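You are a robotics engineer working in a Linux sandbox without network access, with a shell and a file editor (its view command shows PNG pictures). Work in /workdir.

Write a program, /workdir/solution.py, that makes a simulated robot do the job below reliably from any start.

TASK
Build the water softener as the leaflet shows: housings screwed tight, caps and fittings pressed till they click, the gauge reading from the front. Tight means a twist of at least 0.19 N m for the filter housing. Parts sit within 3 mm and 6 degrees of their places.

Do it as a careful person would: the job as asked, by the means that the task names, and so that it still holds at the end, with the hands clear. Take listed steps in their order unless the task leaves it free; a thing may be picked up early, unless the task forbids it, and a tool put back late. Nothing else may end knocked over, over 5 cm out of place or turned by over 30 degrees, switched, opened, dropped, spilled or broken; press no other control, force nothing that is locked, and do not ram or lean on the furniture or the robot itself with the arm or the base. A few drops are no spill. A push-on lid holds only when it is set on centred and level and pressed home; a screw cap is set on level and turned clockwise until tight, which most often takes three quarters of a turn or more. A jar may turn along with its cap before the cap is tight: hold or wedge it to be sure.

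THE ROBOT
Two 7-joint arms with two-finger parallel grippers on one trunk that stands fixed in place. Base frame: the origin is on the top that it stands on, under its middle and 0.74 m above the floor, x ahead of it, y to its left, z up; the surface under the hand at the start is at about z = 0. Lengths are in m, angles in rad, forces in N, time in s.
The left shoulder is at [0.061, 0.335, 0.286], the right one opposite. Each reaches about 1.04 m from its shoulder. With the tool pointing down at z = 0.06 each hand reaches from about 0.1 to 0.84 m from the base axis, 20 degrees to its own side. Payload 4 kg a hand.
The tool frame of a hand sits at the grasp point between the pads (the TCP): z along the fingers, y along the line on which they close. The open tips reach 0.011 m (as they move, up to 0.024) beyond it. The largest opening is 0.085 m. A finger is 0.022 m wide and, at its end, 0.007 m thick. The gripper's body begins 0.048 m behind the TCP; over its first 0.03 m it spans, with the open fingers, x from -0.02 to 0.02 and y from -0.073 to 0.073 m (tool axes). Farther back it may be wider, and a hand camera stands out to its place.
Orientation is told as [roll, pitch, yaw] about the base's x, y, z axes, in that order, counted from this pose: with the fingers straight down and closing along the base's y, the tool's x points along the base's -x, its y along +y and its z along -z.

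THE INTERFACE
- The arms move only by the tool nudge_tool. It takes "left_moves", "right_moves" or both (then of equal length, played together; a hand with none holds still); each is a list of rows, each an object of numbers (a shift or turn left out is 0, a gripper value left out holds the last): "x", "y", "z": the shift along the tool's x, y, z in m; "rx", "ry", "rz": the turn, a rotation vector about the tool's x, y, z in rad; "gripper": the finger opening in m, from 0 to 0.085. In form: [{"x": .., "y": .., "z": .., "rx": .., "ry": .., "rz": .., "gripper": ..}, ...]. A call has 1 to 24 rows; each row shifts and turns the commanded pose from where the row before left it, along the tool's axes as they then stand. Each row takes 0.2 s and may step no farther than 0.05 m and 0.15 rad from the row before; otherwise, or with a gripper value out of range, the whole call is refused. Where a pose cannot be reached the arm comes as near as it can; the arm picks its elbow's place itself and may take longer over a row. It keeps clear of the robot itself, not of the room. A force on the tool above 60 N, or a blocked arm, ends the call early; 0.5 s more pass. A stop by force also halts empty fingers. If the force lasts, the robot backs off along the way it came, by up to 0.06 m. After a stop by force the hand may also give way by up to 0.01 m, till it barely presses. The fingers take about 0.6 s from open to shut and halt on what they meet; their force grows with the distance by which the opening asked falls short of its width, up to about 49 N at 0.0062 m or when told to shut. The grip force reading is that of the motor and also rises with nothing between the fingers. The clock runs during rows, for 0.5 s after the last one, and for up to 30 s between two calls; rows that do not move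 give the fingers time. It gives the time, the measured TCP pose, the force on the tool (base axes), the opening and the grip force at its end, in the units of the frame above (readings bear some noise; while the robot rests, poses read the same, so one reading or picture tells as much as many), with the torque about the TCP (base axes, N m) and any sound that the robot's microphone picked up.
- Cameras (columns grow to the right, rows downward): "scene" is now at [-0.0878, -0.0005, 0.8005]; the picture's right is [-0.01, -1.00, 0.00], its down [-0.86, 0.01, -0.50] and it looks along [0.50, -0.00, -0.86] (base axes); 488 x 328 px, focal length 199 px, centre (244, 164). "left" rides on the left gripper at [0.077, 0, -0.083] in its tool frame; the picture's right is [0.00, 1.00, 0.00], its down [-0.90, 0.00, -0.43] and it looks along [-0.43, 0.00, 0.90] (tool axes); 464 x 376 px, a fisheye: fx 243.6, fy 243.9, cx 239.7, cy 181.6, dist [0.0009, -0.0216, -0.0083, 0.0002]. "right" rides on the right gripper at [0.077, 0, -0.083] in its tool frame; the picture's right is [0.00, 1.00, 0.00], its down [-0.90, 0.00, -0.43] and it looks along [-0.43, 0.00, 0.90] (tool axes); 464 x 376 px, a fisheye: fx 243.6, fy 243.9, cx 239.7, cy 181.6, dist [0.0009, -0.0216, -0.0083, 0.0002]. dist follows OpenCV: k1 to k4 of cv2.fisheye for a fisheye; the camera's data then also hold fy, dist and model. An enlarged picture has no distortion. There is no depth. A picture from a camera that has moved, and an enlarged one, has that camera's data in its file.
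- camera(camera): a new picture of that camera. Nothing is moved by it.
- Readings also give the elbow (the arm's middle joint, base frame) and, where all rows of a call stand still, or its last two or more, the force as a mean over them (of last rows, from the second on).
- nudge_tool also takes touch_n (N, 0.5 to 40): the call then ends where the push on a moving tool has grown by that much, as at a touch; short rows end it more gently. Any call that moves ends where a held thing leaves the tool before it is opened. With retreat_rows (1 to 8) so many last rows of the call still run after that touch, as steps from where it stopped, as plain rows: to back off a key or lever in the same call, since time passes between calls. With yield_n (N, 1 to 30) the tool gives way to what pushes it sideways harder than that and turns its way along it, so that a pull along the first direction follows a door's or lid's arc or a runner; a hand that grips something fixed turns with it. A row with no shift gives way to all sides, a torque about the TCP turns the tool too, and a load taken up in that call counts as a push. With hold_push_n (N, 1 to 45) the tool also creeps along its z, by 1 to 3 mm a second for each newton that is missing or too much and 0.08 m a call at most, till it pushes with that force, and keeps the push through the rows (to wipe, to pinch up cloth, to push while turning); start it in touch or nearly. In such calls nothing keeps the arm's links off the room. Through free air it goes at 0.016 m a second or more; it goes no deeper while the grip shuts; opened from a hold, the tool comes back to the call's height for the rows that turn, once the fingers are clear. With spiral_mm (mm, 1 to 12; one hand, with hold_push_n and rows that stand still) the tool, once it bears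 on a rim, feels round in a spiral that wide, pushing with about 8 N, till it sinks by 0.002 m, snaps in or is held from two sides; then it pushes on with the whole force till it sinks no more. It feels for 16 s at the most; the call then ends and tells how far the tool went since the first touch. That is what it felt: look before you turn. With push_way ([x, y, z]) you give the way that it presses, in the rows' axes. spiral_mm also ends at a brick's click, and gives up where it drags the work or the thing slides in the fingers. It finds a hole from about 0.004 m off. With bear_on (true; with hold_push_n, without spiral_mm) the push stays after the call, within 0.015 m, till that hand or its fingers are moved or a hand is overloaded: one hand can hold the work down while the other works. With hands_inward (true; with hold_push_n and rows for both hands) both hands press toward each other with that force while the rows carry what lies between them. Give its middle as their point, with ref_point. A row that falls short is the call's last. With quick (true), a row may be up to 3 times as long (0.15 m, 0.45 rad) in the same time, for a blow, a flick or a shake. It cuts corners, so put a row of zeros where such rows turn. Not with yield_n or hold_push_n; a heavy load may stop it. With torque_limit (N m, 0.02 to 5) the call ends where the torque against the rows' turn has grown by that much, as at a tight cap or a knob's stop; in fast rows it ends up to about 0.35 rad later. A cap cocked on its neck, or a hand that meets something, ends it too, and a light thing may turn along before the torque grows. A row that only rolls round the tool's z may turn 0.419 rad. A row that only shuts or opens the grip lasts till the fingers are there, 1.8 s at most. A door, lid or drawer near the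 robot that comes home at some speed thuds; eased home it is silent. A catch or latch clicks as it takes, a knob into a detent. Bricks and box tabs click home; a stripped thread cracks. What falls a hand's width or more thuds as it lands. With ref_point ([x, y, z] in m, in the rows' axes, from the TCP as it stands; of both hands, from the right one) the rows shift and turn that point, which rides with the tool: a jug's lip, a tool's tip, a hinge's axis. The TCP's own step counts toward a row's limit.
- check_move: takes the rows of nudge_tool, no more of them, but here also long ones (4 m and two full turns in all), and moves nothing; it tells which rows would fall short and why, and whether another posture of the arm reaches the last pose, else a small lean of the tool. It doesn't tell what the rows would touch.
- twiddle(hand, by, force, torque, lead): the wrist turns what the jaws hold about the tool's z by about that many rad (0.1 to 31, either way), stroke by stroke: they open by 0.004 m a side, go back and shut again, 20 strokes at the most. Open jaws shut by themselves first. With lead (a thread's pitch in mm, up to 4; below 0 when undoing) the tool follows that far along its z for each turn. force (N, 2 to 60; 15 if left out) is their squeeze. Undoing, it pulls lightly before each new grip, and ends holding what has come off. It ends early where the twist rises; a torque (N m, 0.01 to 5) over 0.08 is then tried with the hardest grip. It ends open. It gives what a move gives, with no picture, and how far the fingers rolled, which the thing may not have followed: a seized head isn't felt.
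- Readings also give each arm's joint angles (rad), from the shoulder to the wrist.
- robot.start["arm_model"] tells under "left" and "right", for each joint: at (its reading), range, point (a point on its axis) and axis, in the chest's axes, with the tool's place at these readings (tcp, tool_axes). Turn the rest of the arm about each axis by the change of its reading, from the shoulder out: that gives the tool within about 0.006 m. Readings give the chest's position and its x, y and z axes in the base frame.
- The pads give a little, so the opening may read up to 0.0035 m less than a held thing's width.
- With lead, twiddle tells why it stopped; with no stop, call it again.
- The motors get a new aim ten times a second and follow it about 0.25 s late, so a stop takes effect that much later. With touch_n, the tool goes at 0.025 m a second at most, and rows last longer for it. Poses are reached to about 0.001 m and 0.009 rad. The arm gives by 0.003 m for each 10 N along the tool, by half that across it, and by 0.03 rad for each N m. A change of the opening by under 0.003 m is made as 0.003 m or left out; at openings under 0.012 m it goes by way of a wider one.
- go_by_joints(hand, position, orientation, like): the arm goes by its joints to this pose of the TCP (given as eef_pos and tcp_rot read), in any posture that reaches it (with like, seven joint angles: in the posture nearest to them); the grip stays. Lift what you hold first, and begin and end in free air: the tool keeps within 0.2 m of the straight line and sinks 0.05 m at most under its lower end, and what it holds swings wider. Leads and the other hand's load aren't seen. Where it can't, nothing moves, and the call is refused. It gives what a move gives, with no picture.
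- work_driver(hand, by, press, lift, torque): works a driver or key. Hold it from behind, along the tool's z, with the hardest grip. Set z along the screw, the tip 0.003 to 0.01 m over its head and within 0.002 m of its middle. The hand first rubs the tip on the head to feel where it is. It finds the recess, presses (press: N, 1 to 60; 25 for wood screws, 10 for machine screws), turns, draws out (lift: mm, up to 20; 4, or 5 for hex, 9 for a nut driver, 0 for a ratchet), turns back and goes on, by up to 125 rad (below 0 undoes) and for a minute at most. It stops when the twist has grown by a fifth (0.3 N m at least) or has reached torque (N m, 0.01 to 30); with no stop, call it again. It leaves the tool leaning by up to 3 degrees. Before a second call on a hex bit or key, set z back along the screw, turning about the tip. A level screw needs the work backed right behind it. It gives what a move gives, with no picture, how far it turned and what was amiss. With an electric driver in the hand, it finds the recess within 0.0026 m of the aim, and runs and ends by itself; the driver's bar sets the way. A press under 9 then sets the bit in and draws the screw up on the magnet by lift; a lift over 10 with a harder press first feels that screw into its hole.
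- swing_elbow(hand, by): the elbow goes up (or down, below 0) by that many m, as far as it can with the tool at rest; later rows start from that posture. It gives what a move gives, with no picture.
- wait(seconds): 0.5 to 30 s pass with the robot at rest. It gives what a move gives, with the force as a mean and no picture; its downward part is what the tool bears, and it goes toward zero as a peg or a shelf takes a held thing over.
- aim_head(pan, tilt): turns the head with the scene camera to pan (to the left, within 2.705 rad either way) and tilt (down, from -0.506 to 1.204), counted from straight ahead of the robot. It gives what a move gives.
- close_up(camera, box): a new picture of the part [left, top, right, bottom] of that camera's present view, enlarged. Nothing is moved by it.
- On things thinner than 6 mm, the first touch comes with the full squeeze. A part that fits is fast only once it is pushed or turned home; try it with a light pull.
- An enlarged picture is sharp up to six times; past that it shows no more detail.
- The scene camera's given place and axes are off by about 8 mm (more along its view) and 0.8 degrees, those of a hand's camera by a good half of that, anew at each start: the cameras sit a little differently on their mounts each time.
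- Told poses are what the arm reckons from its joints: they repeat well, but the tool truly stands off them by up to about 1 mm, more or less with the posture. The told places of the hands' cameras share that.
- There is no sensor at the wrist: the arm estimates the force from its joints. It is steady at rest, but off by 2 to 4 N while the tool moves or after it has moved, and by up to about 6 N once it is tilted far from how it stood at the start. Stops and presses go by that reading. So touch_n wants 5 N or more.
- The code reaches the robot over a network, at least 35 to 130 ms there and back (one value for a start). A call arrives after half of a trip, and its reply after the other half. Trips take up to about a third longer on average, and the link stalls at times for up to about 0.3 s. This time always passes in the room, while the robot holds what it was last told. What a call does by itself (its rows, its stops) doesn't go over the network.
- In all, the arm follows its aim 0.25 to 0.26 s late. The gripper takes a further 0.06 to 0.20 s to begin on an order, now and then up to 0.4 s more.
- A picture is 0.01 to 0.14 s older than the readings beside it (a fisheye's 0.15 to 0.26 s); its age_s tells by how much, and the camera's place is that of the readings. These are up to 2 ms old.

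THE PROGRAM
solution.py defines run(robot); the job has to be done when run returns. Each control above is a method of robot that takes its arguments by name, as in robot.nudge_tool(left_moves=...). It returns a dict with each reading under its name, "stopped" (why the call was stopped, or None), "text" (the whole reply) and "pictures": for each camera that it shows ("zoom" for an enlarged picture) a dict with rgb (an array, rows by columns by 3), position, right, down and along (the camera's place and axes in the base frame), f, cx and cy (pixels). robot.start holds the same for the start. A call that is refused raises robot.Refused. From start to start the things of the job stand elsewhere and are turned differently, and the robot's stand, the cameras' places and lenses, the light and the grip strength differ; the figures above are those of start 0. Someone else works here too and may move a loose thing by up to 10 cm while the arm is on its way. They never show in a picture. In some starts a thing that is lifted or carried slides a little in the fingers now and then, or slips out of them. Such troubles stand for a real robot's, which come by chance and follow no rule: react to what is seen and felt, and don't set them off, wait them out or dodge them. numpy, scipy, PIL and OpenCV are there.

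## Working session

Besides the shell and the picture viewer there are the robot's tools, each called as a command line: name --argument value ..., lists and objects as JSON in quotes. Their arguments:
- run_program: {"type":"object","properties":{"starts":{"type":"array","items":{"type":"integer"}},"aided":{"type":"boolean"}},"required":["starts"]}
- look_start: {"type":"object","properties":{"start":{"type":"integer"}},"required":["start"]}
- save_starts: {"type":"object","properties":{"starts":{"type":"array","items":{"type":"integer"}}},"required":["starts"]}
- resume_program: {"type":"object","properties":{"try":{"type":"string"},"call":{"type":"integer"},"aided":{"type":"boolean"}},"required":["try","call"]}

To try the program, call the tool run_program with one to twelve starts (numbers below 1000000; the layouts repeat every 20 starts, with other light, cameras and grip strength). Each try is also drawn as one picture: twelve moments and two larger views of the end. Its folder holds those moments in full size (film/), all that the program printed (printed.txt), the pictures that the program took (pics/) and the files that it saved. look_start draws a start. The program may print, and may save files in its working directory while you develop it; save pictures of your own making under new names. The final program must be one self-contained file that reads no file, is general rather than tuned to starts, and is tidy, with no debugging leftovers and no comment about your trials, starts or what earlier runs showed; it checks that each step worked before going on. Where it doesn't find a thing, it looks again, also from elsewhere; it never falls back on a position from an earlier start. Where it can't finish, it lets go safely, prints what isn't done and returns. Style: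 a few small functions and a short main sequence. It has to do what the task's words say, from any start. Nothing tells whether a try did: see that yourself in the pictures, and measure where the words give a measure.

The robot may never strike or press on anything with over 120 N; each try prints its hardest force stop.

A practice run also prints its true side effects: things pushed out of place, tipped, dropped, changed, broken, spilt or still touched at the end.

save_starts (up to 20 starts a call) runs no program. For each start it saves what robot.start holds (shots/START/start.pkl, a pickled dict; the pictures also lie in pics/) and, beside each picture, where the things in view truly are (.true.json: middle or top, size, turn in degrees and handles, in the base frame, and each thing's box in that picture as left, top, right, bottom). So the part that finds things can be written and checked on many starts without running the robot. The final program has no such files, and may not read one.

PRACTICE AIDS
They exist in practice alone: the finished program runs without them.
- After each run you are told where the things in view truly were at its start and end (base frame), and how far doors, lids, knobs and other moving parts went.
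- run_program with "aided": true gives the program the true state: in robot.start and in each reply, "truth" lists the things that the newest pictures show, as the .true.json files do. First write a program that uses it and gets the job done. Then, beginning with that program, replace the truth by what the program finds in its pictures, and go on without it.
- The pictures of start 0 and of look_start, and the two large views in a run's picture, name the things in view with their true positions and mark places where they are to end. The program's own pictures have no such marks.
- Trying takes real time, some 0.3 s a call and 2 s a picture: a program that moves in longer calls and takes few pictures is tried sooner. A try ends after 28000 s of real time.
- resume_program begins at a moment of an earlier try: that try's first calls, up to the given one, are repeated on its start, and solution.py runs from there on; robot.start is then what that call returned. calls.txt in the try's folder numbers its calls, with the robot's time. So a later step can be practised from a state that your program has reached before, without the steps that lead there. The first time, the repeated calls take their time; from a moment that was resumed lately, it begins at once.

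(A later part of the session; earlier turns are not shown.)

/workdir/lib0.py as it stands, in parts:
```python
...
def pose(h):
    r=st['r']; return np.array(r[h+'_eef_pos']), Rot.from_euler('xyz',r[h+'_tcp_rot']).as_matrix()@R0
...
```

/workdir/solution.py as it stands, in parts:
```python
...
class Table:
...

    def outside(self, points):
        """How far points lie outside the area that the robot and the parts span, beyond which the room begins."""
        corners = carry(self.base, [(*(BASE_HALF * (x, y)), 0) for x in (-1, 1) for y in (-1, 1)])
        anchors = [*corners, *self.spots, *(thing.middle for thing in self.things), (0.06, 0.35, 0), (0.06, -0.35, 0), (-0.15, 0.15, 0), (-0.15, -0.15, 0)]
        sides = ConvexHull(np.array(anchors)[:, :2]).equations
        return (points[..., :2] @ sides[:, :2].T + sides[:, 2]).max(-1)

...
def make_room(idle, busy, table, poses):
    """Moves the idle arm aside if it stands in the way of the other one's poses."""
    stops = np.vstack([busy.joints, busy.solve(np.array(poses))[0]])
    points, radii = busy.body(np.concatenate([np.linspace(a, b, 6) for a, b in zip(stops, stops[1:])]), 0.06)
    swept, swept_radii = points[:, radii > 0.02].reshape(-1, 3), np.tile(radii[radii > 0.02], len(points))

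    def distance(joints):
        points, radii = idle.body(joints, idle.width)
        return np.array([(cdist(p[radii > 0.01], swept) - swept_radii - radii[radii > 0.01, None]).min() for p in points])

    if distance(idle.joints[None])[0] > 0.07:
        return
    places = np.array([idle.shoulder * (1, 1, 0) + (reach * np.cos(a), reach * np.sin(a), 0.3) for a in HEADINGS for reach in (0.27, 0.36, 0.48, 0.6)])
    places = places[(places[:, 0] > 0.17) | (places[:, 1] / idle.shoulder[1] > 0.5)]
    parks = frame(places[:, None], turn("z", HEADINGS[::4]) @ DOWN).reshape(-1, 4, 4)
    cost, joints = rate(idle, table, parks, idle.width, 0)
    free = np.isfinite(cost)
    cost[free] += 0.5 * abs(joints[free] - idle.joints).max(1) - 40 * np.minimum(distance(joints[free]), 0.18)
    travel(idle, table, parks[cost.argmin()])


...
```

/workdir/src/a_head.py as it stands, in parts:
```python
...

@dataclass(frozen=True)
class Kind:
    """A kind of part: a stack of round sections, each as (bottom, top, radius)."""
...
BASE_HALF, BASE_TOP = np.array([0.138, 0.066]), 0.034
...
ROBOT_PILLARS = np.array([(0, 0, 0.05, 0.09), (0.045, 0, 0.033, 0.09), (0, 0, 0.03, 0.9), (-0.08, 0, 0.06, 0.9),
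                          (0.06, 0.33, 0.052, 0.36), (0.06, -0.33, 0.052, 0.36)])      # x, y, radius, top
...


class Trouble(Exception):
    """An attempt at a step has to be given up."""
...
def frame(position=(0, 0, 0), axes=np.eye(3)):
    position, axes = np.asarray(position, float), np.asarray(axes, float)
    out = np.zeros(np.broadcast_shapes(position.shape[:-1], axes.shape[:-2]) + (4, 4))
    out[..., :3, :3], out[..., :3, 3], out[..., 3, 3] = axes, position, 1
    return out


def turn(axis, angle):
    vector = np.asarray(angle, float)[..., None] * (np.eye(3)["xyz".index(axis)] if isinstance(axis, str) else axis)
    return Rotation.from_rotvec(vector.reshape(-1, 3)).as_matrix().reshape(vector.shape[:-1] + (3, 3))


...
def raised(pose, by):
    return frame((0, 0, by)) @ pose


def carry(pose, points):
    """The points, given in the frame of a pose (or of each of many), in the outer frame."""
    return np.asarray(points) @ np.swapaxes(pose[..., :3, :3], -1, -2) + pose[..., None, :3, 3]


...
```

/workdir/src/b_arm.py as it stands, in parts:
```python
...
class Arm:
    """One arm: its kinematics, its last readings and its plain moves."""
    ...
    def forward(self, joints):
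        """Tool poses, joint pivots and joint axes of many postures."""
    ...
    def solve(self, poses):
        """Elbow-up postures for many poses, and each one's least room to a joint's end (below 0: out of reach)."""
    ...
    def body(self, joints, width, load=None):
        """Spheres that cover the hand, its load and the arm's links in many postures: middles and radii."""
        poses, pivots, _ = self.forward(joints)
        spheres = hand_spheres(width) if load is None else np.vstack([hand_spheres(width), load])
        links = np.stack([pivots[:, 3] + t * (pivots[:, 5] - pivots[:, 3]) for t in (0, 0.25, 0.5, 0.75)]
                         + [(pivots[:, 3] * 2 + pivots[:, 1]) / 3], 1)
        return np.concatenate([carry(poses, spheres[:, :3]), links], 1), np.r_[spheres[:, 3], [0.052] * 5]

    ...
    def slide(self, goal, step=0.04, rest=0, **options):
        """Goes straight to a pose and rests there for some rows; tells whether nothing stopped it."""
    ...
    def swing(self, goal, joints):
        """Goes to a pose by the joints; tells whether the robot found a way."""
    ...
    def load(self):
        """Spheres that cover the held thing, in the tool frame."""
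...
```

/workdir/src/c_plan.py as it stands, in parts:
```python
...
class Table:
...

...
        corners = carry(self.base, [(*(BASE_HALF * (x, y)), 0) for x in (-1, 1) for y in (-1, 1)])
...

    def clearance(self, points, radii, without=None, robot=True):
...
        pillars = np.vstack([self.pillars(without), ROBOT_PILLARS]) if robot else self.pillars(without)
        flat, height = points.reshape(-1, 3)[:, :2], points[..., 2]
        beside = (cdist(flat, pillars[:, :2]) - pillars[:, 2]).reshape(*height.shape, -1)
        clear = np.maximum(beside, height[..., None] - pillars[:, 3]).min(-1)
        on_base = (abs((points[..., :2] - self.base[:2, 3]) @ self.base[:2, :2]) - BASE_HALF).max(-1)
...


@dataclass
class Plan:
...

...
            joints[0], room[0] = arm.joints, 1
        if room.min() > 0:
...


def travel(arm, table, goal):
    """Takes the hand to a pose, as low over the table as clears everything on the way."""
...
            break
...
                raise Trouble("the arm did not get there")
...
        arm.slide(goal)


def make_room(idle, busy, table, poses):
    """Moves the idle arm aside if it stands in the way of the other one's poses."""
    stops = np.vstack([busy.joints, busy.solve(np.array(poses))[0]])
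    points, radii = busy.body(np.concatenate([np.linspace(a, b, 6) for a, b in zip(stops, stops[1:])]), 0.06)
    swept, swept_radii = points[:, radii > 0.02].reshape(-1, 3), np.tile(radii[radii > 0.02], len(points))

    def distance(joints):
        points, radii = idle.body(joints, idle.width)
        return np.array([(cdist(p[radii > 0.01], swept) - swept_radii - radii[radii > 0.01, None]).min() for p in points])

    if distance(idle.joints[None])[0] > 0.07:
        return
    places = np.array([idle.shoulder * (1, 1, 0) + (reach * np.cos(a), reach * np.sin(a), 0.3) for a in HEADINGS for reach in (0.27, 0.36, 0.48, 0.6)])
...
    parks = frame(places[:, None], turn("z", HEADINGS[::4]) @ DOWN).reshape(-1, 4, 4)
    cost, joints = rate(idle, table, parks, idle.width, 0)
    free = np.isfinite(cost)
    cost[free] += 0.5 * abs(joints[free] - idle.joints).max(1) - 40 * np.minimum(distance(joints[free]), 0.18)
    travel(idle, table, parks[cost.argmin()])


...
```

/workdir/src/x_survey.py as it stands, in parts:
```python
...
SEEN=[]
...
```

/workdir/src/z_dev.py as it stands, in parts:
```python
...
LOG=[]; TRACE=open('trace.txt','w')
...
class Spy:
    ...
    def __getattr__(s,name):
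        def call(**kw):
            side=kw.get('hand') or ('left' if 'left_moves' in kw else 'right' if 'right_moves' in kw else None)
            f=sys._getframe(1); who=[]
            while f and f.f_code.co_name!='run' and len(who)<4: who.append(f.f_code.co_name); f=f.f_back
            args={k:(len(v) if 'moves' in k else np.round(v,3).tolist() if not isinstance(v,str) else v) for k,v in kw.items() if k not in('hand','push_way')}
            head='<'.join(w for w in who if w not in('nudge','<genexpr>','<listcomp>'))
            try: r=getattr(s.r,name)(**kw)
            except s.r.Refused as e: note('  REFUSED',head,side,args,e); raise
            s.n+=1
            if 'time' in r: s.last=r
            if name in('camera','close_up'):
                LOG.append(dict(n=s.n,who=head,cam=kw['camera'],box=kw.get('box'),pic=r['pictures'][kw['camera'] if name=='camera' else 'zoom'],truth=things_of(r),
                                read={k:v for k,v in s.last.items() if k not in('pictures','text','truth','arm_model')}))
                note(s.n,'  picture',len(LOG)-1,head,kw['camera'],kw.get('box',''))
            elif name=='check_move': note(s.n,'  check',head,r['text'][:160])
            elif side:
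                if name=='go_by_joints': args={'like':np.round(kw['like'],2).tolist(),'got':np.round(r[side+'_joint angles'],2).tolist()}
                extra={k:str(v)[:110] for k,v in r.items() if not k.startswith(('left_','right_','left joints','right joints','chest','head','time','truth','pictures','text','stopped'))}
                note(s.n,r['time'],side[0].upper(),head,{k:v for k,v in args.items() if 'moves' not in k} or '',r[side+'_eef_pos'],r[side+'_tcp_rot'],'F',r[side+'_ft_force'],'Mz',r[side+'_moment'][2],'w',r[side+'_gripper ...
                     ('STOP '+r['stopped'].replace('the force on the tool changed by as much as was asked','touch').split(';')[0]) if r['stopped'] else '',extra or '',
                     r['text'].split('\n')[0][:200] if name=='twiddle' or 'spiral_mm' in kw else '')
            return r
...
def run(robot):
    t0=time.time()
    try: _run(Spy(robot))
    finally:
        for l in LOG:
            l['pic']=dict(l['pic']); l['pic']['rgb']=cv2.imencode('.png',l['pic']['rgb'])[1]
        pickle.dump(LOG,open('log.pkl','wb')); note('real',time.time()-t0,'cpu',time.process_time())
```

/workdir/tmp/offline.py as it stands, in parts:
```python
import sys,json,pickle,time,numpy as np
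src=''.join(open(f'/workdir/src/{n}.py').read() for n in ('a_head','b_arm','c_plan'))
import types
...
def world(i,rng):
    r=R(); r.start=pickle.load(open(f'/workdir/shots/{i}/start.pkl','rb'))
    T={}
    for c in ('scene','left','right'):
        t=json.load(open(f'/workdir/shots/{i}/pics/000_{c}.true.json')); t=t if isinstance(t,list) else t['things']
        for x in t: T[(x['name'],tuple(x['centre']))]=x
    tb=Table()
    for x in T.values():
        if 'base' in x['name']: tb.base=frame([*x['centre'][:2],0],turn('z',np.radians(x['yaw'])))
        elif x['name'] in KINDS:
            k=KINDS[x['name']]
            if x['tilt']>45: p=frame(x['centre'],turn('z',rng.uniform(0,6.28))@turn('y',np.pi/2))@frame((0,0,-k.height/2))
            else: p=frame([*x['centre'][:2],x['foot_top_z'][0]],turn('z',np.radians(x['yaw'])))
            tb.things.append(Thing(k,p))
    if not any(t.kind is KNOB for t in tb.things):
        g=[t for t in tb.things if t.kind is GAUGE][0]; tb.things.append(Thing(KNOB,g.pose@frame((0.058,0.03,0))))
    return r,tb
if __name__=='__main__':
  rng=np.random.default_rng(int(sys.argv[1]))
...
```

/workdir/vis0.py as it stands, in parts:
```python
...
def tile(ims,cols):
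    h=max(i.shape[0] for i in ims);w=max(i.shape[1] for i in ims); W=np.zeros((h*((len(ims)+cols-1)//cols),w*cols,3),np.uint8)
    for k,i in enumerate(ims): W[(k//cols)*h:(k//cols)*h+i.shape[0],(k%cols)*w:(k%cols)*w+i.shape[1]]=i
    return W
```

run_program --starts '[3,7,12,0,6,15,4,18]' --aided true

```text
start 3: the program ran to its end; ended at 65 s after 58 calls; force stops 0; side effects: none; picture: runs/017_start3/film.png
truly, at the start (base frame, m): softener base middle [0.444, 0.158, 0.043], turned 48.0 degrees; sealing ring middle [0.552, 0.389, 0.009], turned -135.0 degrees; sediment cartridge middle [0.643, 0.297, 0.041], turned -135.0 degrees; sealing ring middle [0.605, 0.442, 0.009], turned -135.0 degrees; resin cartridge middle [0.697, 0.35, 0.041], turned -135.0 degrees; sealing ring middle [0.658, 0.495, 0.009], turned -135.0 degrees; carbon cartridge middle [0.75, 0.403, 0.041], turned -135.0 degrees; cartridge cap middle [0.595, 0.345, 0.011], turned -135.0 degrees; filter housing middle [0.224, -0.099, 0.06], turned -133.0 degrees; cartridge cap middle [0.648, 0.398, 0.011], turned -135.0 degrees; filter housing middle [0.169, -0.173, 0.06], turned -133.0 degrees; cartridge cap middle [0.701, 0.451, 0.011], turned -135.0 degrees; filter housing middle [0.277, -0.182, 0.06], turned -133.0 degrees; inlet nipple middle [0.185, 0.216, 0.009], turned -100.0 degrees; outlet nipple middle [0.108, -0.033, 0.013], turned 48.0 degrees; pressure gauge middle [0.09, -0.111, 0.015], turned -133.0 degrees
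truly, at the end (base frame, m): softener base middle [0.444, 0.158, 0.043], turned 48.0 degrees; sealing ring middle [0.552, 0.389, 0.009], turned -135.0 degrees; sediment cartridge middle [0.643, 0.297, 0.041], turned -135.0 degrees; sealing ring middle [0.605, 0.442, 0.009], turned -135.0 degrees; resin cartridge middle [0.697, 0.35, 0.041], turned -135.0 degrees; sealing ring middle [0.658, 0.495, 0.009], turned -135.0 degrees; carbon cartridge middle [0.75, 0.403, 0.041], turned -135.0 degrees; cartridge cap middle [0.595, 0.345, 0.011], turned -135.0 degrees; filter housing middle [0.224, -0.099, 0.06], turned -133.0 degrees; cartridge cap middle [0.648, 0.398, 0.011], turned -135.0 degrees; filter housing middle [0.169, -0.173, 0.06], turned -133.0 degrees; cartridge cap middle [0.701, 0.451, 0.011], turned -135.0 degrees; filter housing middle [0.277, -0.182, 0.06], turned -133.0 degrees; inlet nipple middle [0.185, 0.216, 0.009], turned -100.0 degrees; outlet nipple middle [0.108, -0.033, 0.013], turned 48.0 degrees; pressure gauge middle [0.09, -0.111, 0.015], turned -133.0 degrees
TROUBLE no free way for the hand

start 7: the program ran to its end; ended at 2 s after 8 calls; force stops 0; side effects: none; picture: runs/017_start7/film.png
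truly, at the start (base frame, m): softener base middle [0.393, 0.164, 0.043], turned 72.0 degrees; sealing ring middle [0.552, 0.389, 0.009], turned -135.0 degrees; sediment cartridge middle [0.643, 0.297, 0.041], turned -135.0 degrees; sealing ring middle [0.605, 0.442, 0.009], turned -135.0 degrees; resin cartridge middle [0.697, 0.35, 0.041], turned -135.0 degrees; sealing ring middle [0.658, 0.495, 0.009], turned -135.0 degrees; carbon cartridge middle [0.75, 0.403, 0.041], turned -135.0 degrees; cartridge cap middle [0.595, 0.345, 0.011], turned -135.0 degrees; filter housing middle [0.219, -0.078, 0.06], turned -126.0 degrees; cartridge cap middle [0.648, 0.398, 0.011], turned -135.0 degrees; filter housing middle [0.173, -0.158, 0.06], turned -126.0 degrees; cartridge cap middle [0.701, 0.451, 0.011], turned -135.0 degrees; filter housing middle [0.281, -0.154, 0.06], turned -126.0 degrees; inlet nipple middle [0.152, 0.144, 0.009], turned 76.0 degrees; outlet nipple middle [0.132, 0.013, 0.012], turned -50.0 degrees; pressure gauge middle [0.087, -0.105, 0.015], turned -126.0 degrees
truly, at the end (base frame, m): softener base middle [0.393, 0.164, 0.043], turned 72.0 degrees; sealing ring middle [0.552, 0.389, 0.009], turned -135.0 degrees; sediment cartridge middle [0.643, 0.297, 0.041], turned -135.0 degrees; sealing ring middle [0.605, 0.442, 0.009], turned -135.0 degrees; resin cartridge middle [0.697, 0.35, 0.041], turned -135.0 degrees; sealing ring middle [0.658, 0.495, 0.009], turned -135.0 degrees; carbon cartridge middle [0.75, 0.403, 0.041], turned -135.0 degrees; cartridge cap middle [0.595, 0.345, 0.011], turned -135.0 degrees; filter housing middle [0.219, -0.078, 0.06], turned -126.0 degrees; cartridge cap middle [0.648, 0.398, 0.011], turned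 -135.0 degrees; filter housing middle [0.173, -0.158, 0.06], turned -126.0 degrees; cartridge cap middle [0.701, 0.451, 0.011], turned -135.0 degrees; filter housing middle [0.281, -0.154, 0.06], turned -126.0 degrees; inlet nipple middle [0.152, 0.144, 0.009], turned 76.0 degrees; outlet nipple middle [0.132, 0.013, 0.012], turned -50.0 degrees; pressure gauge middle [0.087, -0.105, 0.015], turned -126.0 degrees
TROUBLE no free way for the hand

start 12: the program ran to its end; ended at 87 s after 59 calls; force stops 0; side effects: none; picture: runs/017_start12/film.png
truly, at the start (base frame, m): softener base middle [0.178, 0.063, 0.043], turned -99.0 degrees; sealing ring middle [0.165, 0.315, 0.009], turned -90.0 degrees; sediment cartridge middle [0.295, 0.315, 0.041], turned -90.0 degrees; sealing ring middle [0.165, 0.39, 0.009], turned -90.0 degrees; resin cartridge middle [0.295, 0.39, 0.041], turned -90.0 degrees; sealing ring middle [0.165, 0.465, 0.009], turned -90.0 degrees; carbon cartridge middle [0.295, 0.465, 0.041], turned -90.0 degrees; cartridge cap middle [0.227, 0.315, 0.011], turned -90.0 degrees; filter housing middle [0.269, -0.243, 0.06], turned -88.0 degrees; cartridge cap middle [0.227, 0.39, 0.011], turned -90.0 degrees; filter housing middle [0.282, -0.334, 0.06], turned -88.0 degrees; cartridge cap middle [0.227, 0.465, 0.011], turned -90.0 degrees; filter housing middle [0.365, -0.264, 0.06], turned -88.0 degrees; inlet nipple middle [0.114, -0.123, 0.009], turned 59.0 degrees; outlet nipple middle [0.026, -0.184, 0.009], turned -127.0 degrees; pressure gauge middle [0.183, -0.346, 0.015], turned -88.0 degrees
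truly, at the end (base frame, m): softener base middle [0.178, 0.063, 0.043], turned -99.0 degrees; sealing ring middle [0.165, 0.315, 0.009], turned -90.0 degrees; sediment cartridge middle [0.295, 0.315, 0.041], turned -90.0 degrees; sealing ring middle [0.165, 0.39, 0.009], turned -90.0 degrees; resin cartridge middle [0.295, 0.39, 0.041], turned -90.0 degrees; sealing ring middle [0.165, 0.465, 0.009], turned -90.0 degrees; carbon cartridge middle [0.295, 0.465, 0.041], turned -90.0 degrees; cartridge cap middle [0.227, 0.315, 0.011], turned -90.0 degrees; filter housing middle [0.269, -0.243, 0.06], turned -88.0 degrees; cartridge cap middle [0.227, 0.39, 0.011], turned -90.0 degrees; cartridge cap middle [0.227, 0.465, 0.011], turned -90.0 degrees; filter housing middle [0.365, -0.264, 0.06], turned -88.0 degrees; inlet nipple middle [0.114, -0.123, 0.009], turned 59.0 degrees; outlet nipple middle [0.026, -0.184, 0.009], turned -127.0 degrees; pressure gauge middle [0.183, -0.346, 0.015], turned -88.0 degrees; blending knob middle [0.215, -0.403, 0.014], turned -88.0 degrees
TROUBLE no free way for the hand

start 0: the program ran to its end; ended at 2 s after 8 calls; force stops 0; side effects: none; picture: runs/017_start0/film.png
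truly, at the start (base frame, m): softener base middle [0.409, -0.153, 0.043], turned 131.0 degrees; sealing ring middle [0.177, -0.014, 0.009], turned -45.0 degrees; sediment cartridge middle [0.269, 0.078, 0.041], turned -45.0 degrees; sealing ring middle [0.124, 0.039, 0.009], turned -45.0 degrees; resin cartridge middle [0.216, 0.131, 0.041], turned -45.0 degrees; sealing ring middle [0.071, 0.092, 0.009], turned -45.0 degrees; carbon cartridge middle [0.163, 0.184, 0.041], turned -45.0 degrees; cartridge cap middle [0.221, 0.03, 0.011], turned -45.0 degrees; filter housing middle [0.662, -0.309, 0.06], turned -49.0 degrees; cartridge cap middle [0.168, 0.083, 0.011], turned -45.0 degrees; filter housing middle [0.73, -0.372, 0.06], turned -49.0 degrees; cartridge cap middle [0.115, 0.136, 0.011], turned -45.0 degrees; filter housing middle [0.75, -0.265, 0.06], turned -49.0 degrees; inlet nipple middle [0.398, -0.375, 0.009], turned -60.0 degrees; outlet nipple middle [0.458, -0.426, 0.009], turned 97.0 degrees; pressure gauge middle [0.66, -0.443, 0.015], turned -49.0 degrees
truly, at the end (base frame, m): softener base middle [0.409, -0.153, 0.043], turned 131.0 degrees; sealing ring middle [0.177, -0.014, 0.009], turned -45.0 degrees; sediment cartridge middle [0.269, 0.078, 0.041], turned -45.0 degrees; sealing ring middle [0.124, 0.039, 0.009], turned -45.0 degrees; resin cartridge middle [0.216, 0.131, 0.041], turned -45.0 degrees; sealing ring middle [0.071, 0.092, 0.009], turned -45.0 degrees; carbon cartridge middle [0.163, 0.184, 0.041], turned -45.0 degrees; cartridge cap middle [0.221, 0.03, 0.011], turned -45.0 degrees; filter housing middle [0.662, -0.309, 0.06], turned -49.0 degrees; cartridge cap middle [0.168, 0.083, 0.011], turned -45.0 degrees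; filter housing middle [0.73, -0.372, 0.06], turned -49.0 degrees; cartridge cap middle [0.115, 0.136, 0.011], turned -45.0 degrees; filter housing middle [0.75, -0.265, 0.06], turned -49.0 degrees; inlet nipple middle [0.398, -0.375, 0.009], turned -60.0 degrees; outlet nipple middle [0.458, -0.426, 0.009], turned 97.0 degrees; pressure gauge middle [0.66, -0.443, 0.015], turned -49.0 degrees
TROUBLE no free way for the hand

start 6: the program ran to its end; ended at 72 s after 58 calls; force stops 0; side effects: none; picture: runs/017_start6/film.png
truly, at the start (base frame, m): softener base middle [0.228, 0.036, 0.043], turned -114.0 degrees; sealing ring middle [0.215, 0.265, 0.009], turned -90.0 degrees; sediment cartridge middle [0.345, 0.265, 0.041], turned -90.0 degrees; sealing ring middle [0.215, 0.34, 0.009], turned -90.0 degrees; resin cartridge middle [0.345, 0.34, 0.041], turned -90.0 degrees; sealing ring middle [0.215, 0.415, 0.009], turned -90.0 degrees; carbon cartridge middle [0.345, 0.415, 0.041], turned -90.0 degrees; cartridge cap middle [0.277, 0.265, 0.011], turned -90.0 degrees; filter housing middle [0.311, -0.3, 0.06], turned -90.0 degrees; cartridge cap middle [0.277, 0.34, 0.011], turned -90.0 degrees; filter housing middle [0.321, -0.392, 0.06], turned -90.0 degrees; cartridge cap middle [0.277, 0.415, 0.011], turned -90.0 degrees; filter housing middle [0.406, -0.325, 0.06], turned -90.0 degrees; inlet nipple middle [0.129, -0.218, 0.009], turned -174.0 degrees; outlet nipple middle [0.186, -0.271, 0.013], turned 69.0 degrees; pressure gauge middle [0.221, -0.4, 0.015], turned -90.0 degrees
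truly, at the end (base frame, m): softener base middle [0.228, 0.036, 0.043], turned -114.0 degrees; sealing ring middle [0.215, 0.265, 0.009], turned -90.0 degrees; sediment cartridge middle [0.345, 0.265, 0.041], turned -90.0 degrees; sealing ring middle [0.215, 0.34, 0.009], turned -90.0 degrees; resin cartridge middle [0.345, 0.34, 0.041], turned -90.0 degrees; sealing ring middle [0.215, 0.415, 0.009], turned -90.0 degrees; carbon cartridge middle [0.345, 0.415, 0.041], turned -90.0 degrees; cartridge cap middle [0.277, 0.265, 0.011], turned -90.0 degrees; filter housing middle [0.311, -0.3, 0.06], turned -90.0 degrees; cartridge cap middle [0.277, 0.34, 0.011], turned -90.0 degrees; filter housing middle [0.321, -0.392, 0.06], turned -90.0 degrees; cartridge cap middle [0.277, 0.415, 0.011], turned -90.0 degrees; inlet nipple middle [0.129, -0.218, 0.009], turned -174.0 degrees; outlet nipple middle [0.186, -0.271, 0.013], turned 69.0 degrees; pressure gauge middle [0.221, -0.4, 0.015], turned -90.0 degrees; parts tray middle [0.325, 0.34, 0.006], turned -90.0 degrees
TROUBLE no free way for the hand

start 15: the program ran to its end; ended at 82 s after 59 calls; force stops 0; side effects: none; picture: runs/017_start15/film.png
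truly, at the start (base frame, m): softener base middle [0.209, 0.033, 0.043], turned -112.0 degrees; sealing ring middle [0.165, 0.315, 0.009], turned -90.0 degrees; sediment cartridge middle [0.295, 0.315, 0.041], turned -90.0 degrees; sealing ring middle [0.165, 0.39, 0.009], turned -90.0 degrees; resin cartridge middle [0.295, 0.39, 0.041], turned -90.0 degrees; sealing ring middle [0.165, 0.465, 0.009], turned -90.0 degrees; carbon cartridge middle [0.295, 0.465, 0.041], turned -90.0 degrees; cartridge cap middle [0.227, 0.315, 0.011], turned -90.0 degrees; filter housing middle [0.265, -0.22, 0.06], turned -90.0 degrees; cartridge cap middle [0.227, 0.39, 0.011], turned -90.0 degrees; filter housing middle [0.275, -0.312, 0.06], turned -90.0 degrees; cartridge cap middle [0.227, 0.465, 0.011], turned -90.0 degrees; filter housing middle [0.36, -0.245, 0.06], turned -90.0 degrees; inlet nipple middle [0.048, -0.241, 0.009], turned -38.0 degrees; outlet nipple middle [0.199, -0.222, 0.013], turned 28.0 degrees; pressure gauge middle [0.175, -0.32, 0.015], turned -90.0 degrees
truly, at the end (base frame, m): softener base middle [0.209, 0.033, 0.043], turned -112.0 degrees; sealing ring middle [0.165, 0.315, 0.009], turned -90.0 degrees; sediment cartridge middle [0.295, 0.315, 0.041], turned -90.0 degrees; sealing ring middle [0.165, 0.39, 0.009], turned -90.0 degrees; resin cartridge middle [0.295, 0.39, 0.041], turned -90.0 degrees; sealing ring middle [0.165, 0.465, 0.009], turned -90.0 degrees; carbon cartridge middle [0.295, 0.465, 0.041], turned -90.0 degrees; cartridge cap middle [0.227, 0.315, 0.011], turned -90.0 degrees; filter housing middle [0.265, -0.22, 0.06], turned -90.0 degrees; cartridge cap middle [0.227, 0.39, 0.011], turned -90.0 degrees; filter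 housing middle [0.275, -0.312, 0.06], turned -90.0 degrees; cartridge cap middle [0.227, 0.465, 0.011], turned -90.0 degrees; filter housing middle [0.36, -0.245, 0.06], turned -90.0 degrees; inlet nipple middle [0.048, -0.241, 0.009], turned -38.0 degrees; outlet nipple middle [0.199, -0.222, 0.013], turned 28.0 degrees; pressure gauge middle [0.175, -0.32, 0.015], turned -90.0 degrees
TROUBLE no free way for the hand

start 4: the program ran to its end; ended at 100 s after 88 calls; force stops 0; side effects: none; picture: runs/017_start4/film.png
truly, at the start (base frame, m): softener base middle [0.352, -0.143, 0.043], turned 139.0 degrees; sealing ring middle [0.177, -0.014, 0.009], turned -45.0 degrees; sediment cartridge middle [0.269, 0.078, 0.041], turned -45.0 degrees; sealing ring middle [0.124, 0.039, 0.009], turned -45.0 degrees; resin cartridge middle [0.216, 0.131, 0.041], turned -45.0 degrees; sealing ring middle [0.071, 0.092, 0.009], turned -45.0 degrees; carbon cartridge middle [0.163, 0.184, 0.041], turned -45.0 degrees; cartridge cap middle [0.221, 0.03, 0.011], turned -45.0 degrees; filter housing middle [0.628, -0.326, 0.06], turned -44.0 degrees; cartridge cap middle [0.168, 0.083, 0.011], turned -45.0 degrees; filter housing middle [0.701, -0.383, 0.06], turned -44.0 degrees; cartridge cap middle [0.115, 0.136, 0.011], turned -45.0 degrees; filter housing middle [0.712, -0.276, 0.06], turned -44.0 degrees; inlet nipple middle [0.589, -0.472, 0.013], turned -44.0 degrees; outlet nipple middle [0.453, -0.34, 0.009], turned -8.0 degrees; pressure gauge middle [0.637, -0.46, 0.015], turned -44.0 degrees
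truly, at the end (base frame, m): softener base middle [0.352, -0.143, 0.043], turned 139.0 degrees; sealing ring middle [0.177, -0.014, 0.009], turned -45.0 degrees; sediment cartridge middle [0.269, 0.078, 0.041], turned -45.0 degrees; sealing ring middle [0.124, 0.039, 0.009], turned -45.0 degrees; resin cartridge middle [0.216, 0.131, 0.041], turned -45.0 degrees; sealing ring middle [0.071, 0.092, 0.009], turned -45.0 degrees; carbon cartridge middle [0.163, 0.184, 0.041], turned -45.0 degrees; cartridge cap middle [0.221, 0.03, 0.011], turned -45.0 degrees; filter housing middle [0.628, -0.326, 0.06], turned -44.0 degrees; cartridge cap middle [0.168, 0.083, 0.011], turned -45.0 degrees; filter housing middle [0.701, -0.383, 0.06], turned -44.0 degrees; cartridge cap middle [0.115, 0.136, 0.011], turned -45.0 degrees; filter housing middle [0.712, -0.276, 0.06], turned -44.0 degrees; inlet nipple middle [0.589, -0.472, 0.013], turned -44.0 degrees; outlet nipple middle [0.453, -0.34, 0.009], turned -8.0 degrees; pressure gauge middle [0.637, -0.46, 0.015], turned -44.0 degrees

start 18: the program ran to its end; ended at 109 s after 89 calls; force stops 0; side effects: none; picture: runs/017_start18/film.png
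truly, at the start (base frame, m): softener base middle [0.403, -0.147, 0.043], turned -32.0 degrees; sealing ring middle [0.177, -0.014, 0.009], turned -45.0 degrees; sediment cartridge middle [0.269, 0.078, 0.041], turned -45.0 degrees; sealing ring middle [0.124, 0.039, 0.009], turned -45.0 degrees; resin cartridge middle [0.216, 0.131, 0.041], turned -45.0 degrees; sealing ring middle [0.071, 0.092, 0.009], turned -45.0 degrees; carbon cartridge middle [0.163, 0.184, 0.041], turned -45.0 degrees; cartridge cap middle [0.221, 0.03, 0.011], turned -45.0 degrees; filter housing middle [0.626, -0.322, 0.06], turned -45.0 degrees; cartridge cap middle [0.168, 0.083, 0.011], turned -45.0 degrees; filter housing middle [0.698, -0.38, 0.06], turned -45.0 degrees; cartridge cap middle [0.115, 0.136, 0.011], turned -45.0 degrees; filter housing middle [0.711, -0.272, 0.06], turned -45.0 degrees; inlet nipple middle [0.43, -0.389, 0.009], turned -19.0 degrees; outlet nipple middle [0.506, -0.481, 0.009], turned 83.0 degrees; pressure gauge middle [0.633, -0.456, 0.015], turned -45.0 degrees
truly, at the end (base frame, m): softener base middle [0.403, -0.147, 0.043], turned -32.0 degrees; sealing ring middle [0.177, -0.014, 0.009], turned -45.0 degrees; sediment cartridge middle [0.269, 0.078, 0.041], turned -45.0 degrees; sealing ring middle [0.124, 0.039, 0.009], turned -45.0 degrees; resin cartridge middle [0.216, 0.131, 0.041], turned -45.0 degrees; sealing ring middle [0.071, 0.092, 0.009], turned -45.0 degrees; carbon cartridge middle [0.163, 0.184, 0.041], turned -45.0 degrees; cartridge cap middle [0.221, 0.03, 0.011], turned -45.0 degrees; filter housing middle [0.626, -0.322, 0.06], turned -45.0 degrees; cartridge cap middle [0.168, 0.083, 0.011], turned -45.0 degrees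; filter housing middle [0.698, -0.38, 0.06], turned -45.0 degrees; cartridge cap middle [0.115, 0.136, 0.011], turned -45.0 degrees; filter housing middle [0.711, -0.272, 0.06], turned -45.0 degrees; inlet nipple middle [0.43, -0.389, 0.009], turned -19.0 degrees; outlet nipple middle [0.506, -0.481, 0.009], turned 83.0 degrees; pressure gauge middle [0.633, -0.456, 0.015], turned -45.0 degrees
```

```bash
cd /workdir; for d in runs/017*; do echo $d; grep "REFUSED\|STOP\|short\|reach:\|^real" $d/trace.txt | cut -c1-260; done
```

```text
runs/017_start0
real 3.767437219619751 cpu 0.42324692
runs/017_start12
real 70.59973955154419 cpu 0.93985731
runs/017_start15
real 64.26020812988281 cpu 0.94580586
runs/017_start18
real 87.98335695266724 cpu 1.20839605
runs/017_start3
real 55.4809513092041 cpu 0.8523161
runs/017_start4
real 84.07166337966919 cpu 1.09698953
runs/017_start6
real 59.70948028564453 cpu 0.90258904
runs/017_start7
real 3.3069491386413574 cpu 0.49626189
```

```bash
cd /workdir && python - <<'EOF'
s=open('src/c_plan.py').read()
a=s.index('    def outside(self'); b=s.index('@dataclass\nclass Plan')
s=s[:a]+'''    def room(self, points):
        """How far points stay inside the space taken to be free of the leaflet and the walls. It stands on the area
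        that the robot and the parts span and widens a little upward."""
        places = np.array([*self.spots, *(thing.middle for thing in self.things)]).reshape(-1, 3)
        corners = carry(self.base, [(*(BASE_HALF * (x, y)), 0) for x in (-1, 1) for y in (-1, 1)])
        sides = ConvexHull(np.vstack([places[:, :2], corners[:, :2], ROBOT_OUTLINE])).equations
        outside = (points[..., :2] @ sides[:, :2].T + sides[:, 2]).max(-1)
        from_place = cdist(points.reshape(-1, 3)[:, :2], np.vstack([places, self.base[:3, 3]])[:, :2]).min(1).reshape(outside.shape)
        return np.minimum(0.55 * points[..., 2] - np.minimum(outside, from_place - 0.05), 0.15 - outside)

    def clearance(self, points, radii, without=None, robot=True):
        """How far each sphere stays from everything."""
        pillars = np.vstack([self.pillars(without), ROBOT_PILLARS]) if robot else self.pillars(without)
        flat, height = points.reshape(-1, 3)[:, :2], points[..., 2]
        beside = (cdist(flat, pillars[:, :2]) - pillars[:, 2]).reshape(*height.shape, -1)
        clear = np.maximum(beside, height[..., None] - pillars[:, 3]).min(-1)
        on_base = (abs((points[..., :2] - self.base[:2, 3]) @ self.base[:2, :2]) - BASE_HALF).max(-1)
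        return np.min([clear, np.maximum(on_base, height - BASE_TOP), height, self.room(points)], 0) - radii


'''+s[b:]
a=s.index('def travel('); b=s.index('def make_room')
s=s[:a]+'''def routes(arm, goal):
    """Ever higher ways to a pose, each as its stops and their postures: directly, or by way of the line's middle."""
    for level in np.arange(min(arm.aim[2, 3], goal[2, 3]), 0.42, 0.02):
        start, end = (raised(pose, max(level - pose[2, 3], 0)) for pose in (arm.aim, goal))
        joints, room = arm.solve(np.array([start, end]))
        if level <= arm.aim[2, 3]:
            joints[0], room[0] = arm.joints, 1
        if room.min() > 0:
            yield [start, end], joints
            middle = frame((start[:3, 3] + end[:3, 3]) / 2, arm.forward(joints.mean(0)[None])[0][0, :3, :3])
            between, room = arm.solve(middle[None])
            if room > 0:
                yield [start, middle, end], np.vstack([joints[0], between, joints[1]])


def travel(arm, table, goal):
    """Takes the hand to a pose, as low over the table as clears everything on the way."""
    best = -0.03, None, None
    for stops, joints in routes(arm, goal):
        way = np.linspace(joints[:-1], joints[1:], 24).reshape(-1, 7)
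        clear = table.clearance(*arm.body(way, arm.width, arm.load()), arm.held and arm.held[0], False).min()
        if clear > best[0] + 0.002:
            best = clear, stops, joints
        if clear > 0.014:
            break
    _, stops, joints = best
    if stops is None:
        raise Trouble("there is no free way for the hand")
    if stops[0][2, 3] > arm.aim[2, 3] + 0.002:
        arm.slide(stops[0])
    for stop, posture in zip(stops[1:], joints[1:]):
        if not arm.swing(stop, posture):
            hops = np.linspace(arm.joints, posture, 5)[1:-1]
            if not (all(arm.swing(*hop) for hop in zip(arm.forward(hops)[0], hops)) and arm.swing(stop, posture)):
                raise Trouble("the arm did not get there")
    if stops[-1][2, 3] > goal[2, 3] + 0.002:
        arm.slide(goal)


'''+s[b:]
s=s.replace("    places = places[(places[:, 0] > 0.17) | (places[:, 1] / idle.shoulder[1] > 0.5)]\n","    places = places[((places[:, 0] > 0.17) | (places[:, 1] / idle.shoulder[1] > 0.5)) & (table.room(places) > 0.1)]\n")
open('src/c_plan.py','w').write(s)
s=open('src/a_head.py').read()
s=s.replace("# x, y, radius, top\n","# x, y, radius, top\nROBOT_OUTLINE = np.array([(0.06, 0.35), (0.06, -0.35), (-0.15, 0.25), (-0.15, -0.25)])\n"); open('src/a_head.py','w').write(s)
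EOF
cat > tmp/mock.py <<'EOF'
"""Ideal kinematic stand-in for the robot; records the closest approach to the true leaflet and wall."""
import sys,json,pickle,time,types,numpy as np
def build(*names):
    src=''.join(open(f'/workdir/src/{n}.py').read() for n in names)
    M=types.ModuleType('M'); sys.modules['M']=M; exec(compile(src,'src','exec'),M.__dict__); open('/workdir/tmp/src_all.py','w').write(src); return M
def truth_of(i):
    T={}
    for c in ('scene','left','right'):
        t=json.load(open(f'/workdir/shots/{i}/pics/000_{c}.true.json')); t=t if isinstance(t,list) else t['things']
        for x in t: T[(x['name'],tuple(x['centre']))]=x
    return list(T.values())
class Mock:
    class Refused(Exception): pass
    def __init__(s,M,i):
        s.M=M; s.start=dict(pickle.load(open(f'/workdir/shots/{i}/start.pkl','rb'))); s.start['truth']=s.truth=truth_of(i); s.state=dict(s.start); s.t=0
        s.arms={h:M.Arm(s,h) for h in ('left','right')}; s.worst=dict(leaf=1,wall=1,arm=1); s.started=False
        rings=sorted([x for x in s.truth if 'ring' in x['name']],key=lambda x:np.linalg.norm(np.array(x['centre'])-[y for y in s.truth if 'sediment' in y['name']][0]['centre']))
        s.tab=M.frame([*rings[0]['centre'][:2],0],M.turn('z',np.radians(rings[0]['yaw'])))
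    def check(s,h,qs):
        a=s.arms[h]; p,r=a.body(qs,a.width); l=s.M.carry(np.linalg.inv(s.tab),p)
        wall=0.375-l[...,1]-r
        leaf=np.max([(0.225+0.577*l[...,2]-l[...,1])*0.866,abs(l[...,0]-0.273)-0.19,l[...,2]-0.27],0)-r
        o=s.arms['left' if h=='right' else 'right']; po,ro=o.body(o.joints[None],o.width)
        arm=(s.M.cdist(p.reshape(-1,3),po[0])-ro-np.tile(r,len(p))[:,None]).min()
        if s.t>4:
            for k,v in (('leaf',leaf.min()),('wall',wall.min()),('arm',arm)): s.worst[k]=min(s.worst[k],round(float(v),3))
    def reply(s,h,pose,q):
        a=s.arms[h]; s.check(h,np.linspace(a.joints,q,15)); a.pose=pose; a.joints=q
        s.state.update({f'{h}_eef_pos':pose[:3,3].tolist(),f'{h}_tcp_rot':s.M.Rotation.from_matrix(pose[:3,:3]@s.M.DOWN).as_euler('xyz').tolist(),f'{h}_joint angles':q.tolist(),f'{h}_gripper_width':a.width,'time':s.t,'stopped':None})
        return dict(s.state)
    def nudge_tool(s,left_moves=None,right_moves=None,**kw):
        h='left' if left_moves else 'right'; a=s.arms[h]; p=a.pose
        for r in left_moves or right_moves:
            p=p@s.M.frame([r.get(k,0) for k in 'xyz'],s.M.Rotation.from_rotvec([r.get('r'+k,0) for k in 'xyz']).as_matrix()); s.t+=0.2
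            a.width=r.get('gripper',a.width)
        s.t+=0.6; return s.reply(h,p,a.solve(p[None])[0][0])
    def go_by_joints(s,hand,position,orientation,like):
        s.t+=1+abs(np.array(like)-s.arms[hand].joints).max()/0.36
        return s.reply(hand,s.M.frame(position,s.M.Rotation.from_euler('xyz',orientation).as_matrix()@s.M.DOWN),np.array(like))
    def check_move(s,**kw): return {'text':''}
    def camera(s,camera): return {'pictures':{camera:s.start['pictures'][camera]},'truth':s.truth}
    def close_up(s,camera,box): return {'pictures':{'zoom':s.start['pictures'][camera]},'truth':s.truth}
if __name__=='__main__':
    import os; os.chdir('/workdir/tmp')
    M=build('a_head','b_arm','c_plan','x_survey','z_dev')
    for i in range(20):
        r=Mock(M,i); M.LOG.clear(); M.SEEN.clear(); M.run(r); print(i,round(r.t),r.worst)
EOF
python tmp/mock.py
```

```text
0 89 {'leaf': 0.097, 'wall': 0.08, 'arm': 0.08}
1 100 {'leaf': 0.074, 'wall': 0.081, 'arm': 0.153}
2 108 {'leaf': 0.054, 'wall': 0.025, 'arm': 0.021}
3 100 {'leaf': 0.079, 'wall': 0.042, 'arm': 0.106}
4 90 {'leaf': 0.103, 'wall': 0.087, 'arm': 0.072}
5 96 {'leaf': 0.104, 'wall': 0.088, 'arm': 0.092}
6 115 {'leaf': 0.101, 'wall': 0.104, 'arm': 0.038}
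7 109 {'leaf': 0.083, 'wall': 0.051, 'arm': 0.132}
8 116 {'leaf': 0.101, 'wall': 0.125, 'arm': -0.078}
9 109 {'leaf': 0.05, 'wall': 0.034, 'arm': 0.068}
10 97 {'leaf': 0.088, 'wall': 0.117, 'arm': 0.139}
11 111 {'leaf': 0.082, 'wall': 0.051, 'arm': 0.117}
12 125 {'leaf': 0.062, 'wall': 0.039, 'arm': -0.084}
13 94 {'leaf': 0.088, 'wall': 0.115, 'arm': 0.127}
14 102 {'leaf': 0.112, 'wall': 0.081, 'arm': 0.17}Traceback (most recent call last):
  File "/workdir/tmp/mock.py", line 47, in <module>
    r=Mock(M,i); M.LOG.clear(); M.SEEN.clear(); M.run(r); print(i,round(r.t),r.worst)
                                                ~~~~~^^^
  File "src", line 520, in run
  File "src", line 474, in run
AttributeError: 'NoneType' object has no attribute 'arm'
```

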